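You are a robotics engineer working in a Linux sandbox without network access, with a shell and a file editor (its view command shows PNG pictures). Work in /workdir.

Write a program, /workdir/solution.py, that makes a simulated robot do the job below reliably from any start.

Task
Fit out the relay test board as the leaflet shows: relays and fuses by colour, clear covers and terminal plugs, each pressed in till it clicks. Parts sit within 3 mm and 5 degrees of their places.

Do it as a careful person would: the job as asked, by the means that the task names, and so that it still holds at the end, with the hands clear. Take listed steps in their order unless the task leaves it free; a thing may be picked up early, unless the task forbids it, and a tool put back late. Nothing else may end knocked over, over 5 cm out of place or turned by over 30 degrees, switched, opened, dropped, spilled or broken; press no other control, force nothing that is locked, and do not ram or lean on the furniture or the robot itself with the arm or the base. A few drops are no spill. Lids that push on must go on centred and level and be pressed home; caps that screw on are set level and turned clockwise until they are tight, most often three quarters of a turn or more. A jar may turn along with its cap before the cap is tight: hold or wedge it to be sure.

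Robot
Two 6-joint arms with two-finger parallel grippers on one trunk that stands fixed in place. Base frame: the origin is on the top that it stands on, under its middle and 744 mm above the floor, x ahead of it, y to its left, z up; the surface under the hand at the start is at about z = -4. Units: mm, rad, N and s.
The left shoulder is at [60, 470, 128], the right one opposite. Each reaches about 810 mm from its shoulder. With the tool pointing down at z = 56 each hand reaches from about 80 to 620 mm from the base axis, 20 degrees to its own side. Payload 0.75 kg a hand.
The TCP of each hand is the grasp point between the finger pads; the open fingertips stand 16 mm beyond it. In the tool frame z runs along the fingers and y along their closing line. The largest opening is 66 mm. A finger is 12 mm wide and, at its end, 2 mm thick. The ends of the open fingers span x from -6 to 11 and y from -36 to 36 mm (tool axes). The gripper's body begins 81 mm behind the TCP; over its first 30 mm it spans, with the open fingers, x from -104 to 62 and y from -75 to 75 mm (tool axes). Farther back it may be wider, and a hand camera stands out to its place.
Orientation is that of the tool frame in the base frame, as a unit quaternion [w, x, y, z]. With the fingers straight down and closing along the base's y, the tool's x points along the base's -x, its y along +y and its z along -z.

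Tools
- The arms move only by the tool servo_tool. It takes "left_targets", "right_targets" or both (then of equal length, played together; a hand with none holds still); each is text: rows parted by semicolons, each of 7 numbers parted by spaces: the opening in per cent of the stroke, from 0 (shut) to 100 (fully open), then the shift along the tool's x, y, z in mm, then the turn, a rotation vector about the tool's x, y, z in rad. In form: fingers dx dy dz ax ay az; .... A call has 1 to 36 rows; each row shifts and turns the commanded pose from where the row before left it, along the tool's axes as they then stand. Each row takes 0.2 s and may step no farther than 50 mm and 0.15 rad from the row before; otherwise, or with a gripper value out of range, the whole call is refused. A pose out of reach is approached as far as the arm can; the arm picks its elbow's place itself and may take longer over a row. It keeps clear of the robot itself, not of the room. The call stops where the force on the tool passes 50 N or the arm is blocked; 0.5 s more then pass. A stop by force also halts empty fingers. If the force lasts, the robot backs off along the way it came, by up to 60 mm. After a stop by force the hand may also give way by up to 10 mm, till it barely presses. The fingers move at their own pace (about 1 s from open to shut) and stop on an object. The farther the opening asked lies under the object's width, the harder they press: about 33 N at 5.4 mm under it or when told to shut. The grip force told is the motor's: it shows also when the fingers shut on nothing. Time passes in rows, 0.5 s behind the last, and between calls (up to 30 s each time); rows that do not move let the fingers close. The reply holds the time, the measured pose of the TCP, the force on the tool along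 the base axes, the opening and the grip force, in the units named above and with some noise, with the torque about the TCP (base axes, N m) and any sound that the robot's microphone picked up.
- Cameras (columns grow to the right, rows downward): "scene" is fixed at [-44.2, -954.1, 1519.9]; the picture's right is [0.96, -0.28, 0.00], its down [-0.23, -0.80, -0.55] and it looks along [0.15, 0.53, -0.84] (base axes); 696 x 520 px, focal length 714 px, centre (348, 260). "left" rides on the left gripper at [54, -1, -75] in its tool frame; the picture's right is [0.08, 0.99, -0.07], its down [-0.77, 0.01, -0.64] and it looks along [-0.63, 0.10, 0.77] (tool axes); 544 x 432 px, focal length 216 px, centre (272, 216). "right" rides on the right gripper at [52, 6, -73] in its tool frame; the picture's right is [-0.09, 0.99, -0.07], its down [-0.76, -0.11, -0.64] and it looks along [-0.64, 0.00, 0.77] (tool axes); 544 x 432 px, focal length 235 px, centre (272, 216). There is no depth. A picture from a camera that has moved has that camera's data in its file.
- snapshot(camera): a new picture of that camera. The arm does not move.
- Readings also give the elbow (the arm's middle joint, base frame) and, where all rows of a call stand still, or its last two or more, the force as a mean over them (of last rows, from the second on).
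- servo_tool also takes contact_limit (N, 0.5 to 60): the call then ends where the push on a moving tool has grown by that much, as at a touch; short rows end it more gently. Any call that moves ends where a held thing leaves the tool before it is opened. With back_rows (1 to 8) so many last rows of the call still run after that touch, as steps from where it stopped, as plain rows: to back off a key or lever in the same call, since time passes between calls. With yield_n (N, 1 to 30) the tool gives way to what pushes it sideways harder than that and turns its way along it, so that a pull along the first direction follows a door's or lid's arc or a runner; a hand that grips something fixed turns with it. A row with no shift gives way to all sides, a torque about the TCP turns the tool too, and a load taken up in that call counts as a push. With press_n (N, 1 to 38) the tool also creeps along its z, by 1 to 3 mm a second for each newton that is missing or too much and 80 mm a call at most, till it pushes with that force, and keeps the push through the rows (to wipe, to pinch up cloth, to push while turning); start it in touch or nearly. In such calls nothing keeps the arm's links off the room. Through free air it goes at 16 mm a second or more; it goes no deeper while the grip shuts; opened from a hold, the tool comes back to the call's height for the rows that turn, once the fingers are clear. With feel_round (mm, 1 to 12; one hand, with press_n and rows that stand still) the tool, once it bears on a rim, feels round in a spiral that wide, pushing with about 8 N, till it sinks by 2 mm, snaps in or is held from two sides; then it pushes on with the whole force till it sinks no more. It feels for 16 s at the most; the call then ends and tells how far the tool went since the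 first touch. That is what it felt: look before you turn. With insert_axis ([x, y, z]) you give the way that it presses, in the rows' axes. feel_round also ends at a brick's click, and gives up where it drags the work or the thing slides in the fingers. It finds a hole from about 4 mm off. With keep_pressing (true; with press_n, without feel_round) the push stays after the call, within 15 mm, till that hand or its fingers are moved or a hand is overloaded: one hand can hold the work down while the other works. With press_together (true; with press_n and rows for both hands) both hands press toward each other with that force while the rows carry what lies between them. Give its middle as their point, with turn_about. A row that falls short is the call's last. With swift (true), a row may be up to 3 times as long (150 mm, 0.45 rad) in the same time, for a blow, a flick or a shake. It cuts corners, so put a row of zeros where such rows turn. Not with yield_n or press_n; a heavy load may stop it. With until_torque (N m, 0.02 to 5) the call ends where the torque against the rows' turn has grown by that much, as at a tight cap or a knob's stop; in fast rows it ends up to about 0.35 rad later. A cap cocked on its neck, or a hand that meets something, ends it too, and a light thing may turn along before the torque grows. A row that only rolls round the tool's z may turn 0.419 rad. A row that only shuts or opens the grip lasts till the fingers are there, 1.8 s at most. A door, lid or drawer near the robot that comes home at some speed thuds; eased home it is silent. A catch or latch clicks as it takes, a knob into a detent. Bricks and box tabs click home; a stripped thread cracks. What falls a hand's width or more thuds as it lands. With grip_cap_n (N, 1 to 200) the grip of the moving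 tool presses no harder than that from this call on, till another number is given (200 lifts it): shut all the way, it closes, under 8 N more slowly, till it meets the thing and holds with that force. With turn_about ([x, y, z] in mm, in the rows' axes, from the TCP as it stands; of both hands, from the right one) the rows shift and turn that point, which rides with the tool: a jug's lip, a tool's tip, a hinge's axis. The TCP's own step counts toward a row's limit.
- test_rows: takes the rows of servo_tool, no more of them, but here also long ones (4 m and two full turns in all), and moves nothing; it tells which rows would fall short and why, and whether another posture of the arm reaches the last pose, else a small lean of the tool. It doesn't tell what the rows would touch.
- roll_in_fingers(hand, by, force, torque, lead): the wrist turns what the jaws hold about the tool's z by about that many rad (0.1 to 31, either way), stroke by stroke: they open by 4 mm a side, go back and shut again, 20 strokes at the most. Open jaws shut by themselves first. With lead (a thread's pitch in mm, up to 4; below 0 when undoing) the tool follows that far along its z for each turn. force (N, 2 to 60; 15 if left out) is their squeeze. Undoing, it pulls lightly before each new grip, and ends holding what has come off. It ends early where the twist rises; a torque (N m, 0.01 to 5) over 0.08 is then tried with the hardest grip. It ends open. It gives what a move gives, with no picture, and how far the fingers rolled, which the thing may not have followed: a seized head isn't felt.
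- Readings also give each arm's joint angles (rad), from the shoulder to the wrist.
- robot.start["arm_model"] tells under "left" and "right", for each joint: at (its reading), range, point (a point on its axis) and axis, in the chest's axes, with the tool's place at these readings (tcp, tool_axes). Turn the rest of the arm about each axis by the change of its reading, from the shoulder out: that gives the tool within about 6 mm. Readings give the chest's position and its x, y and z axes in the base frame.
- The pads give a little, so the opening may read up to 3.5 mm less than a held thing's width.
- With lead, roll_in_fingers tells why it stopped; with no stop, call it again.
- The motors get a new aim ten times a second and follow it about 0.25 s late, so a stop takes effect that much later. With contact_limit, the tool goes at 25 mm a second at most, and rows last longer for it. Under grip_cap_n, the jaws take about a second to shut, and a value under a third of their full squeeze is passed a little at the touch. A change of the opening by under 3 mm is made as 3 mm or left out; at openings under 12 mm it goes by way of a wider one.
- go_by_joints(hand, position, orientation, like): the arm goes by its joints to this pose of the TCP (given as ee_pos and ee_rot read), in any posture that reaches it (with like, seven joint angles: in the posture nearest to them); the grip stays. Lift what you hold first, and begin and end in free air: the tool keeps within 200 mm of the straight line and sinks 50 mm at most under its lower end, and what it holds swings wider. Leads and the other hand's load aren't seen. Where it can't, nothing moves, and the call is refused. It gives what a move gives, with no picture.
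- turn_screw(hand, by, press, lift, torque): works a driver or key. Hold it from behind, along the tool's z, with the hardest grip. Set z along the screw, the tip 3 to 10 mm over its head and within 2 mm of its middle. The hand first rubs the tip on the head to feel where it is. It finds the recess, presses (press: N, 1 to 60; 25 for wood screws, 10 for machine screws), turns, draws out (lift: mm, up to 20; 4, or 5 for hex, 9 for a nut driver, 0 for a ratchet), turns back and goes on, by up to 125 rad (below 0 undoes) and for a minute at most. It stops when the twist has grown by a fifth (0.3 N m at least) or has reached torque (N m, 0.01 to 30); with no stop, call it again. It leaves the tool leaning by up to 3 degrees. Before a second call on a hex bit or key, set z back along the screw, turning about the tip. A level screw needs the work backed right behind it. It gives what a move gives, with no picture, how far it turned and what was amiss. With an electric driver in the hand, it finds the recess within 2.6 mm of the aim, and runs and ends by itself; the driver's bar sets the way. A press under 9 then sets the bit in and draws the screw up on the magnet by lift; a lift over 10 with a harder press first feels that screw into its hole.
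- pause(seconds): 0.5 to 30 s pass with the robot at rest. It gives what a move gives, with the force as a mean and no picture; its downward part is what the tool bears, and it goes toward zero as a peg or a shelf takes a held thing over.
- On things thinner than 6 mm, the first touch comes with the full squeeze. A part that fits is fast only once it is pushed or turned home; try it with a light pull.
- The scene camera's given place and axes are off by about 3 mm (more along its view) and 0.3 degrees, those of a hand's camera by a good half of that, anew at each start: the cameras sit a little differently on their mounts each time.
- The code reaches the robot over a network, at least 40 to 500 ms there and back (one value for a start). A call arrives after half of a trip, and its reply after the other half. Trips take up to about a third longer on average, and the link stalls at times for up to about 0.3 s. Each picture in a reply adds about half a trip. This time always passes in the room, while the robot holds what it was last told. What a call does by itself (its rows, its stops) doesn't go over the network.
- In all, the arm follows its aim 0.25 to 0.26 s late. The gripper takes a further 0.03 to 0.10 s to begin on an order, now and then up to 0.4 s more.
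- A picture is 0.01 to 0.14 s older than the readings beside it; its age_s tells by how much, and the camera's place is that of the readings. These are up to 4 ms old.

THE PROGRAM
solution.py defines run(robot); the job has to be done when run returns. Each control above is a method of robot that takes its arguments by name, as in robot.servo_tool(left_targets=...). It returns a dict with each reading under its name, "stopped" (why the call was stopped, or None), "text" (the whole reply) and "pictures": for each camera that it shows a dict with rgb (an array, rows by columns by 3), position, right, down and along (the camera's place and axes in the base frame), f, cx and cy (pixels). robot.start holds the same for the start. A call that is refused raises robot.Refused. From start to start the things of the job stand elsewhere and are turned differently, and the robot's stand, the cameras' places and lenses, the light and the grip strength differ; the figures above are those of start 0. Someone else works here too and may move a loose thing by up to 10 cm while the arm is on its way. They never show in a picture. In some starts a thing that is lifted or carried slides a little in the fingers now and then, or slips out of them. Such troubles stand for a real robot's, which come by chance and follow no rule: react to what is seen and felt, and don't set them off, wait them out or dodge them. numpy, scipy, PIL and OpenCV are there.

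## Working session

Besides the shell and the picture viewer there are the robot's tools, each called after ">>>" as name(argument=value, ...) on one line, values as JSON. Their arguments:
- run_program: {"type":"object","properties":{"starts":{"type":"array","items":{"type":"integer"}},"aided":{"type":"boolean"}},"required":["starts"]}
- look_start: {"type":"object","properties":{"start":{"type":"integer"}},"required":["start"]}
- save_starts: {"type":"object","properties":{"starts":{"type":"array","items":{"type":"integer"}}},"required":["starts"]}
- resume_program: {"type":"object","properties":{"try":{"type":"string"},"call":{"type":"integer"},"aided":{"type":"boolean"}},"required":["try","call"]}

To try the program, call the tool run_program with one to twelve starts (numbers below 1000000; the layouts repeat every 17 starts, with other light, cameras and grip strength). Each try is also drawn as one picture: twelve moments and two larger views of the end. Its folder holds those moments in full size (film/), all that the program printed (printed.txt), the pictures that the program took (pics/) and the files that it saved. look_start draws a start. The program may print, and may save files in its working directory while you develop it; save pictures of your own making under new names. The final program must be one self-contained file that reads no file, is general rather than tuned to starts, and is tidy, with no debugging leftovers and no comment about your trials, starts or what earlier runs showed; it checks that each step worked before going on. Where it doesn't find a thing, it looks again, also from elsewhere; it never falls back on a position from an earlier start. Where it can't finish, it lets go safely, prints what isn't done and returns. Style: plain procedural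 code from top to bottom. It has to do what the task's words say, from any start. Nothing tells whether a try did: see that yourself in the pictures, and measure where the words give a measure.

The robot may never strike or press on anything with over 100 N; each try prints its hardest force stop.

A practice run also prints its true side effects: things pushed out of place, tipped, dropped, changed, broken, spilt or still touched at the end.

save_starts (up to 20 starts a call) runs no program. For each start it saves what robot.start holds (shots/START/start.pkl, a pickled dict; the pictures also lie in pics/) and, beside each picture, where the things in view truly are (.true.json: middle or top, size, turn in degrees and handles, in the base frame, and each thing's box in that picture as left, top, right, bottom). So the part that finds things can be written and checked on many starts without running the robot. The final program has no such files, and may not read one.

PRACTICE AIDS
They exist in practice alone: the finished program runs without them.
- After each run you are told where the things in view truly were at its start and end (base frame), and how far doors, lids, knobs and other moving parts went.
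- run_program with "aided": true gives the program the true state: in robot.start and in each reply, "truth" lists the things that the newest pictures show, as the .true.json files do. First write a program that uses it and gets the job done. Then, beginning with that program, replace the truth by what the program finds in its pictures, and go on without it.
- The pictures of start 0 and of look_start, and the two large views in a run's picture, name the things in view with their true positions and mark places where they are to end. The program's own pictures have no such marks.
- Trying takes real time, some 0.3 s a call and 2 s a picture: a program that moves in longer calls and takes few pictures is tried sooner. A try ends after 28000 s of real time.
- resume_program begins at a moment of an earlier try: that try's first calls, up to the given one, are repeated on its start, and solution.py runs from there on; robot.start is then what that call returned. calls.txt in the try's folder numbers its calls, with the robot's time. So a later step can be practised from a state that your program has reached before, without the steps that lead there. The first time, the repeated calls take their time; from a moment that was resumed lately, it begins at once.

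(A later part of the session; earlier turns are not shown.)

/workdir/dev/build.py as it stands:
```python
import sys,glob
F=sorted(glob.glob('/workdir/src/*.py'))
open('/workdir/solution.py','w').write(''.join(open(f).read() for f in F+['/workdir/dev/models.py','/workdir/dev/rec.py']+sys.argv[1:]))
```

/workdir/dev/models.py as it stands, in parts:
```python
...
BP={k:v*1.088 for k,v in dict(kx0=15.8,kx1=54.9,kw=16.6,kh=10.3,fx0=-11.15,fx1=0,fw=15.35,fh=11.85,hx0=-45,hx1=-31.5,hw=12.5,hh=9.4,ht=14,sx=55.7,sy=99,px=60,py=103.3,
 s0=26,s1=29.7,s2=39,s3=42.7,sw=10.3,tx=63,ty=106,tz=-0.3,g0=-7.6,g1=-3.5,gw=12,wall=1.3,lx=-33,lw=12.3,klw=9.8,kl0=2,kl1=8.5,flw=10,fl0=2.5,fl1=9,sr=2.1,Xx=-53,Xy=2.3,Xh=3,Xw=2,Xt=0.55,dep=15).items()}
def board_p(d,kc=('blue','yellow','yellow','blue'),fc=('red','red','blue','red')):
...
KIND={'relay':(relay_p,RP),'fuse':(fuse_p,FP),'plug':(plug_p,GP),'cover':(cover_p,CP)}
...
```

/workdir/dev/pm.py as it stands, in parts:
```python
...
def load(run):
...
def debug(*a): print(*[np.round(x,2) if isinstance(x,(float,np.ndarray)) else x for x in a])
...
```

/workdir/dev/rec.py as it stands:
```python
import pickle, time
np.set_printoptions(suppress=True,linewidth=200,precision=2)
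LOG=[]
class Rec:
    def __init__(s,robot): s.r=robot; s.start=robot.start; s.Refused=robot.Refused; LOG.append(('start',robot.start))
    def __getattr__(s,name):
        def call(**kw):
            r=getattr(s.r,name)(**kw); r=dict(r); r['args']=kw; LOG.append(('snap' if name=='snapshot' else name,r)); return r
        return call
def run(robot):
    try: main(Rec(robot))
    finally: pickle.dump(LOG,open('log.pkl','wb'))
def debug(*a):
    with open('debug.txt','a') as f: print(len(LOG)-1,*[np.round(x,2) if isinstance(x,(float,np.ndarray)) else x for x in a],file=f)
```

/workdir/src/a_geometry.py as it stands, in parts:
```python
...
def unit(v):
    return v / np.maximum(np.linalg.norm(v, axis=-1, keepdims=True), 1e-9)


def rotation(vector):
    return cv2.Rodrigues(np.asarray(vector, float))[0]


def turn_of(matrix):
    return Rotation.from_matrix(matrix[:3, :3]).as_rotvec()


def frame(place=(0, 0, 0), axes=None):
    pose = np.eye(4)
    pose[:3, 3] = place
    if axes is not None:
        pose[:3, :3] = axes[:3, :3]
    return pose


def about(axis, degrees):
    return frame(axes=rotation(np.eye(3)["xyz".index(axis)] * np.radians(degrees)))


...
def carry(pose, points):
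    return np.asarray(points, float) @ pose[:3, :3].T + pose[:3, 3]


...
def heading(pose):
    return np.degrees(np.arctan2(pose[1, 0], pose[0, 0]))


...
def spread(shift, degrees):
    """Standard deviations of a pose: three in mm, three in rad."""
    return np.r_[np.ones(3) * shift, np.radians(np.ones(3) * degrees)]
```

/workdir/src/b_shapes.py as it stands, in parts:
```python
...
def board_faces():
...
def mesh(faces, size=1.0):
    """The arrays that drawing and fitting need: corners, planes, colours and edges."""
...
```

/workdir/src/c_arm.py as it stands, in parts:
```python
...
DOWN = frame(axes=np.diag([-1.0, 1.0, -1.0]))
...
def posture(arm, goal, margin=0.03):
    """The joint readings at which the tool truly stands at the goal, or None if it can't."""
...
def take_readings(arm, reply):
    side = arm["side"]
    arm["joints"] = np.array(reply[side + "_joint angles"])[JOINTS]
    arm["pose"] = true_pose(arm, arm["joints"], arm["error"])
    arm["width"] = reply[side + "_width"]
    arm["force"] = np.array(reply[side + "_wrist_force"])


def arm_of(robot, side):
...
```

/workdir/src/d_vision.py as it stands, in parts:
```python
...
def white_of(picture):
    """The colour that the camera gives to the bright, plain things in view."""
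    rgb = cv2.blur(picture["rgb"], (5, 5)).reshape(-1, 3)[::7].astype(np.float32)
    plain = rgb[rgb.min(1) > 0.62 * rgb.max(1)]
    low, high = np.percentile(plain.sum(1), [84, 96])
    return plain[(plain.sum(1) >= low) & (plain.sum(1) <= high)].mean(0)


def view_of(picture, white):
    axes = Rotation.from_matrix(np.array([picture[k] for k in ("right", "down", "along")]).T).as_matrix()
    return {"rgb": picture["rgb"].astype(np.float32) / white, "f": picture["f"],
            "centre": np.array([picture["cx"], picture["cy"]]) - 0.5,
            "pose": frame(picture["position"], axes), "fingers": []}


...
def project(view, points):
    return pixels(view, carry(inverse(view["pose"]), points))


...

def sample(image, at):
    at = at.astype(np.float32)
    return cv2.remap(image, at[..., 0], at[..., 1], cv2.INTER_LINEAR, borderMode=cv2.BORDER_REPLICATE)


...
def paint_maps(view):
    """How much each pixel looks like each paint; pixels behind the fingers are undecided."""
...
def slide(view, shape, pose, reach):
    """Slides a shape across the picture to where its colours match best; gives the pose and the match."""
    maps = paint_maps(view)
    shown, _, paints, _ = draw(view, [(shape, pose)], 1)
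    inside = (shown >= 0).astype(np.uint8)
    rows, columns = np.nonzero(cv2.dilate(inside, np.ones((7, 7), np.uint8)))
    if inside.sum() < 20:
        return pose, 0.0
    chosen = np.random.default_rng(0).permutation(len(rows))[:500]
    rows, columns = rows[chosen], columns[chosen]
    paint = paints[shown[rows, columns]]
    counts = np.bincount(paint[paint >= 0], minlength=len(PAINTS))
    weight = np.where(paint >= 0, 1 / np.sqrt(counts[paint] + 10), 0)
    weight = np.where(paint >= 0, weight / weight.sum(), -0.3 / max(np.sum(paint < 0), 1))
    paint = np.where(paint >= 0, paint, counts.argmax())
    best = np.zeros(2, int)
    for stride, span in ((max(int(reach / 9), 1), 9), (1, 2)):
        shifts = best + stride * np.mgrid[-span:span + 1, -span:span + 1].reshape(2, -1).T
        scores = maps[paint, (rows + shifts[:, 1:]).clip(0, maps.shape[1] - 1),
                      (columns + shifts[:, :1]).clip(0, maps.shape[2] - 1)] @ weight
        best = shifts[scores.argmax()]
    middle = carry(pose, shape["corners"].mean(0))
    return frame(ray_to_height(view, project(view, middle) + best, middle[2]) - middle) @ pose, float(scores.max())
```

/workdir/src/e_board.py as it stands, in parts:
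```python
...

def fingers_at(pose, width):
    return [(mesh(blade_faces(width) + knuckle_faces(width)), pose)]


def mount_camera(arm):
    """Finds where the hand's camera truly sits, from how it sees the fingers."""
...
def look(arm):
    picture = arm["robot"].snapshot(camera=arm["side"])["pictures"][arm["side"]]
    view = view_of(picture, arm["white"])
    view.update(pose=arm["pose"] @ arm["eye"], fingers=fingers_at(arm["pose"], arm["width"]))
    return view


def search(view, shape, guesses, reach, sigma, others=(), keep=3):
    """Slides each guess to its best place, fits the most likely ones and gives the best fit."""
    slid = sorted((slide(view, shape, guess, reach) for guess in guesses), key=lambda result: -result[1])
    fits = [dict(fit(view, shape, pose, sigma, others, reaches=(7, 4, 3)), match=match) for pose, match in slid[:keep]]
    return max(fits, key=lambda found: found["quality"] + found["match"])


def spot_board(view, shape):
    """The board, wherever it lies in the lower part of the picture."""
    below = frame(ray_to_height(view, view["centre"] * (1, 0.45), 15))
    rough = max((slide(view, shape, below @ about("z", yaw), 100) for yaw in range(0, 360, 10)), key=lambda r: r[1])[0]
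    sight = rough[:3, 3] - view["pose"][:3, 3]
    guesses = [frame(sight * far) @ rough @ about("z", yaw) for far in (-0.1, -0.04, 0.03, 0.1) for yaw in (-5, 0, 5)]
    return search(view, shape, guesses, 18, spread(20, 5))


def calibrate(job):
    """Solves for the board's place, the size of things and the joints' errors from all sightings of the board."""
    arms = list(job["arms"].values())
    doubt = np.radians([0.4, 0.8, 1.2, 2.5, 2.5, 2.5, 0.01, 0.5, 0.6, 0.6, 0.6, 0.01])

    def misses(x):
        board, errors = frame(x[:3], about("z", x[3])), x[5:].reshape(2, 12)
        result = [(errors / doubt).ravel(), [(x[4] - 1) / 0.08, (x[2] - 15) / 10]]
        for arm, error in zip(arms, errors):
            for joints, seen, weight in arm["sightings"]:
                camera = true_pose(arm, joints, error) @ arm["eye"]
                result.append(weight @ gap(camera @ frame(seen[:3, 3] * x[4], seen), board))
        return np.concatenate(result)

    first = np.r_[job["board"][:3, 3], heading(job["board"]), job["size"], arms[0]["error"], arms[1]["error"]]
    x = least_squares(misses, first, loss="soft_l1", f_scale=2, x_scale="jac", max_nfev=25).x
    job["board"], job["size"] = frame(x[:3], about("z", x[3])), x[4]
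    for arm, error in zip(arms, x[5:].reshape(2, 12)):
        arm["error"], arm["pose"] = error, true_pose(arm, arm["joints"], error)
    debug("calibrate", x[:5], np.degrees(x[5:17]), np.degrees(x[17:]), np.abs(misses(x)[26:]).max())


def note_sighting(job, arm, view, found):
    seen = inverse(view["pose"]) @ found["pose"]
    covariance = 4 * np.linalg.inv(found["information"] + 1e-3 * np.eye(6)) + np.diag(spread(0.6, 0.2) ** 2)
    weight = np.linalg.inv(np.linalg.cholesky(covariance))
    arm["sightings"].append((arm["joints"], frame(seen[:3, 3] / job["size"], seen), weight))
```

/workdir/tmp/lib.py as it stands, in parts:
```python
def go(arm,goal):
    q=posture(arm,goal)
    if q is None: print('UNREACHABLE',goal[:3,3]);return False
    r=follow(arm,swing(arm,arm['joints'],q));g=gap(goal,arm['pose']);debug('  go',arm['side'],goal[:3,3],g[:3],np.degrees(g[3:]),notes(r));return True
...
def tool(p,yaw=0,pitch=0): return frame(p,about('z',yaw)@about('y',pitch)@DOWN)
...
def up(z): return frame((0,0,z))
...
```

View /workdir/tmp/a.png

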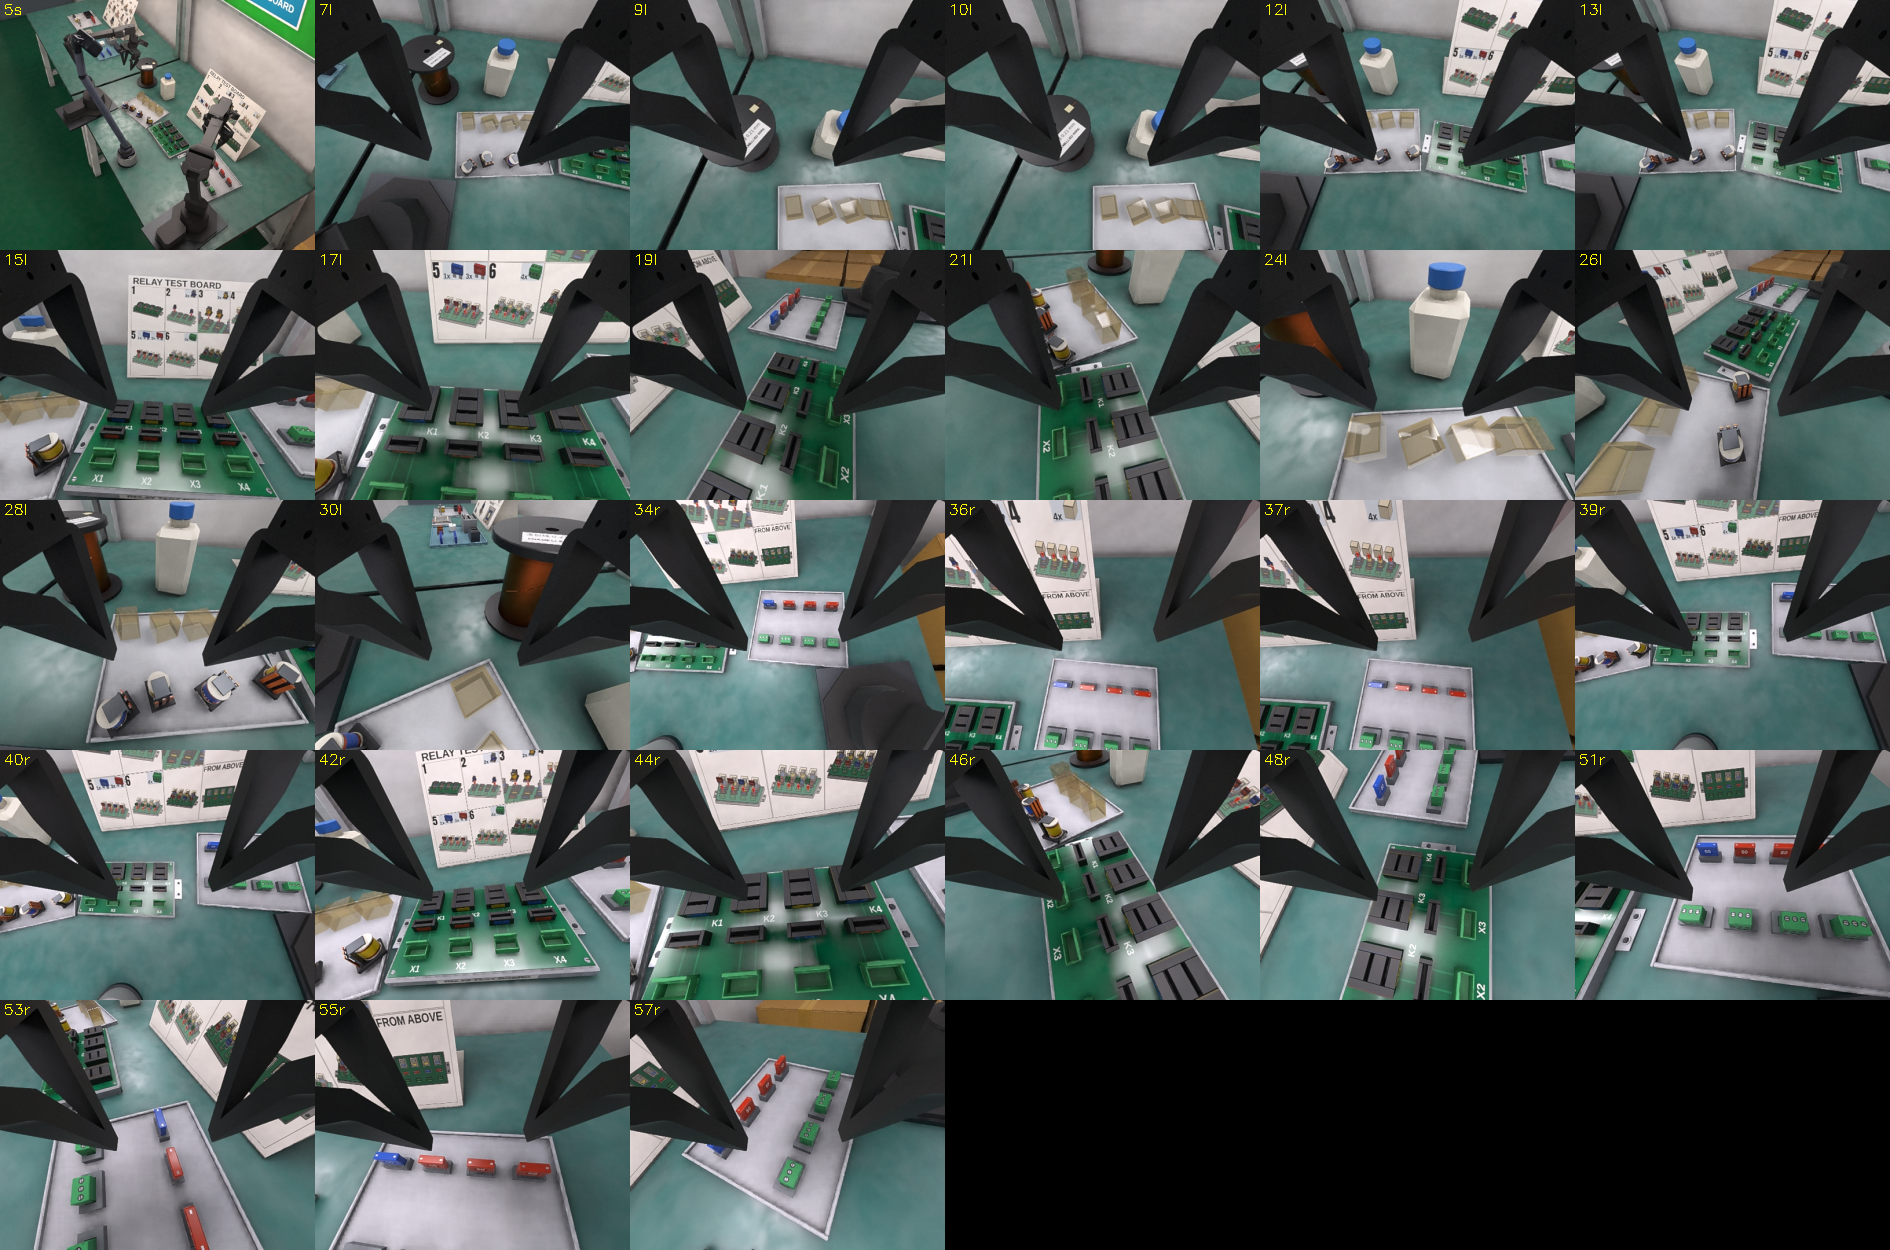

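```bash
cd /workdir && python - <<'E'
import re
s=open('src/d_vision.py').read()
s=s.replace('''    for stride, span in ((max(int(reach / 9), 1), 9), (1, 2)):
''','''    for stride, span in ((3, int(reach / 3) + 1), (1, 2)):
''')
s=s.replace('''def sample(image, at):
    at = at.astype(np.float32)
    return cv2.remap(image, at[..., 0], at[..., 1], cv2.INTER_LINEAR, borderMode=cv2.BORDER_REPLICATE)
''','''def sample(image, at, border=cv2.BORDER_REPLICATE):
    at = at.astype(np.float32)
    return cv2.remap(image, at[..., 0], at[..., 1], cv2.INTER_LINEAR, borderMode=border)
''')
open('src/d_vision.py','w').write(s)
s=open('src/e_board.py').read()
a=s.index('def spot_board');b=s.index('def calibrate')
s=s[:a]+'''def from_above(view, image, z):
    """An image of this view, laid onto the plan of the bench at height z."""
    return sample(image, project(view, CELLS + (0, 0, z)).clip(-9, 9999), cv2.BORDER_CONSTANT)


def spot_board(view, shape):
    """The board, wherever it lies between the arms and however it is turned."""
    maps = [from_above(view, image, 22) for image in paint_maps(view)]
    plan = dict(PLAN, maps=np.array([image - cv2.blur(image, (11, 11)) for image in maps]))
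    slid = [slide(plan, shape, frame((300, 0, 15)) @ about("z", yaw), 36) for yaw in range(0, 360, 8)]
    fits = []
    for rough, _ in sorted(slid, key=lambda result: -result[1])[:3]:
        sight = rough[:3, 3] - view["pose"][:3, 3]
        guesses = [frame(sight * far) @ rough @ about("z", yaw) for far in (-0.08, 0, 0.08) for yaw in (-4, 0, 4)]
        fits.append(search(view, shape, guesses, 12, spread(20, 5), keep=2))
    return max(fits, key=lambda found: found["quality"])


'''+s[b:]
s=s.replace('''def fingers_at(''','''PLAN = {"rgb": np.zeros((260, 150)), "f": 2000.0, "centre": np.array([75, 130]), "fingers": [],
        "pose": frame((300, 0, 10000), np.diag([1.0, -1.0, -1.0]))}
CELLS = np.dstack([*np.meshgrid(300 + 5.0 * np.arange(-75, 75), -5.0 * np.arange(-130, 130)), PLAN["rgb"]])


def fingers_at(''')
open('src/e_board.py','w').write(s)
E
cat >> dev/pm.py <<'E'
def views(run):
    L=pickle.load(open('/workdir/runs/%s/log.pkl'%run,'rb'));rb=NS(start=L[0][1]);V={}
    job={'arms':{s:arm_of(rb,s) for s in('left','right')},'size':1.0}
    for a in job['arms'].values(): mount_camera(a);a['sightings']=[]
    for k,(t,r) in enumerate(L[1:],1):
        if t!='snap':
            if 'left_width' in r:
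                for a in job['arms'].values(): take_readings(a,r)
        elif r['args']['camera']=='scene':
            p=r['pictures']['scene'];V[k]=view_of(p,white_of(p));V[k].update(side='scene',truth=r.get('truth'))
        else:
            arm=job['arms'][r['args']['camera']];rb.snapshot=lambda camera:r;v=V[k]=look(arm);v.update(tool=arm['pose'],truth=r.get('truth'),side=arm['side'],joints=arm['joints'])
    return job,V
E
cat > tmp/a.py <<'E'
exec(open('/workdir/dev/pm.py').read())
B=pickle.load(open('tmp/boards.pkl','rb'));shape=mesh(board_faces())
for n in range(12):
    job,V=views('011_start%d'%n);out=[]
    for s in('left','right'):
        v=[v for v in V.values() if v['side']==s][3];t=time.time();f=spot_board(v,shape)
        out+=[np.round(f['pose'][:3,3]),round(heading(f['pose'])),round(f['quality'],2),round(time.time()-t,1)]
    print(n,*out)
arm=job['arms']['left']
exec(open('tmp/lib.py').read())
for x,y,yaw,p in ((180,290,0,15),(410,340,0,15),(300,270,0,15),(400,230,-90,-15),(220,130,-75,-15),(290,160,90,0),(290,160,70,0),(250,100,0,0),(200,60,0,0)):
    print(x,y,yaw,p,posture(arm,tool((x,y,255),yaw,p)))
print(arm['range'])
E
python tmp/a.py
```

```text
0 [279.   1. -16.] 4 0.58 0.9 [264.  14.  -7.] 8 0.51 0.9
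1 [286.  27.  -1.] 1 0.46 0.9 [283.  19.  -2.] -6 0.57 0.8
2 [160. -54.   8.] 82 0.03 0.9 [315.  99.   6.] -76 0.1 0.8
3 [ 246. -183.   46.] 69 0.06 0.9 [301.  93. -14.] -14 0.53 0.8
4 [228. -13.   8.] -5 0.55 0.9 [233. -14.  10.] -6 0.51 0.9
5 [129. -22.  21.] 0 0.06 0.9 [ 441. -136.   -8.] 4 0.07 0.9
6 [287. -12.  12.] -11 0.59 0.8 [312.   5.   9.] -4 0.49 0.8
7 [ 239. -114.   21.] -1 0.34 0.8 [247. -40.   3.] 1 0.58 0.9
8 [260. -10.  25.] -9 0.55 0.8 [257. -49.  22.] -7 0.59 0.8
9 [268. -35.  47.] 5 0.58 0.9 [268. -29.  45.] 7 0.48 0.9
10 [478. 236. -55.] 9 0.13 0.9 [329. -63. -10.] 6 0.48 0.8
11 [284. -72.  44.] 5 0.61 0.7 [285. -59.  40.] 8 0.5 0.8
180 290 0 15 [ 0.81 -0.36  1.87  0.19  1.81  0.84]
410 340 0 15 [0.31 0.23 1.21 0.09 1.96 0.33]
300 270 0 15 [ 0.6  -0.02  1.53  0.15  1.85  0.63]
400 230 -90 -15 [ 0.51  0.1   1.38  0.23  1.54 -1.06]
220 130 -75 -15 [ 1.1  -0.11  1.63  0.05  1.37 -0.21]
290 160 90 0 [0.93 0.1  1.36 0.   1.68 2.5 ]
290 160 70 0 [0.93 0.1  1.36 0.   1.68 2.15]
250 100 0 0 [1.1  0.2  1.21 0.   1.72 1.1 ]
200 60 0 0 [1.24 0.27 1.12 0.   1.75 1.24]
[[-3.05  3.05]
 [-1.82  1.22]
 [ 0.03  3.11]
 [-3.05  3.05]
 [-1.83  2.2 ]
 [-3.05  3.05]]
```

```bash
cd /workdir && cat > tmp/e5.py <<'E'
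def viewpoint(arm,target,distance,yaw,pitch):
    radial=unit((target-arm['points'][0])*(1,1,0))
    for lean in (0,12,24,36):
        pose=frame(target,rotation(np.cross(radial,(0,0,1))*np.radians(lean)))@about('z',yaw)@about('y',pitch)@DOWN@frame(-carry(arm['eye'],distance*unit(np.array([0,-0.42,1]))))
        if posture(arm,pose) is not None: return pose
def main(robot):
    job={'arms':{s:arm_of(robot,s) for s in('left','right')},'size':1.0}
    for a in job['arms'].values(): mount_camera(a);a['sightings']=[]
    L,R=job['arms'].values();T={}
    def note():
        for t in LOG[-1][1].get('truth') or []: T[tuple(np.round(np.array(t['centre'])/1))]=t
    note()
    for arm,s in ((L,1),(R,-1)): go(arm,tool([200,380*s,270],0,0))
    robot.snapshot(camera='scene');note()
    for arm,s in ((L,1),(R,-1)):
        for x,y,yaw,pitch in ((180,290,0,15),(410,340,0,15),(400,200,-90,-15),(230,110,-70,-10),(270,130,75,-10),(300,280,0,15)):
            go(arm,tool((x,y*s,255),yaw*s,pitch));v=look(arm);note()
            if yaw<0:
                f=spot_board(v,mesh(board_faces(),job['size']));debug('spot',f['pose'][:3,3],np.degrees(turn_of(f['pose'])),f['quality'],f['match'])
                if f['quality']>0.4:
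                    job.setdefault('board',f['pose']);note_sighting(job,arm,v,f);calibrate(job)
        if 'board' in job:
          go(arm,tool([260,120*s,220]))
          for d,yaw,pitch in ((215,0,-20),(170,0,10),(160,-75,0),(160,75,10)):
            P=viewpoint(arm,carry(job['board'],(0,20*s,0)),d,heading(job['board'])+yaw*s,pitch)
            if P is None: continue
            go(arm,P);v=look(arm);shape=mesh(board_p(BP),job['size'])
            f=search(v,shape,[job['board']],20,spread(8,3))
            debug('board',f['pose'][:3,3],np.degrees(turn_of(f['pose'])),f['quality'],f['match'])
            if f['quality']>0.4: note_sighting(job,arm,v,f);calibrate(job)
        go(arm,tool([260,120*s,200]))
        own=[t for t in T.values() if t['name'].split()[-1] in KIND and t['centre'][1]*s>0]
        rng=np.random.default_rng(1)
        for i,yaw in zip(rng.permutation(len(own))[:4],(0,-70*s,0,70*s)):
            P=viewpoint(arm,np.array(own[i]['centre']),185,yaw,-10)
            if P is not None: go(arm,P);look(arm)
        go(arm,up(100)@arm['pose']);go(arm,tool([200,380*s,270],0,0))
E
python dev/build.py tmp/lib.py tmp/e5.py && python -c "import solution"; rm -rf runs/011_start* runs/008* runs/010* runs/002* runs/004*
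```

```text
(no output)
```

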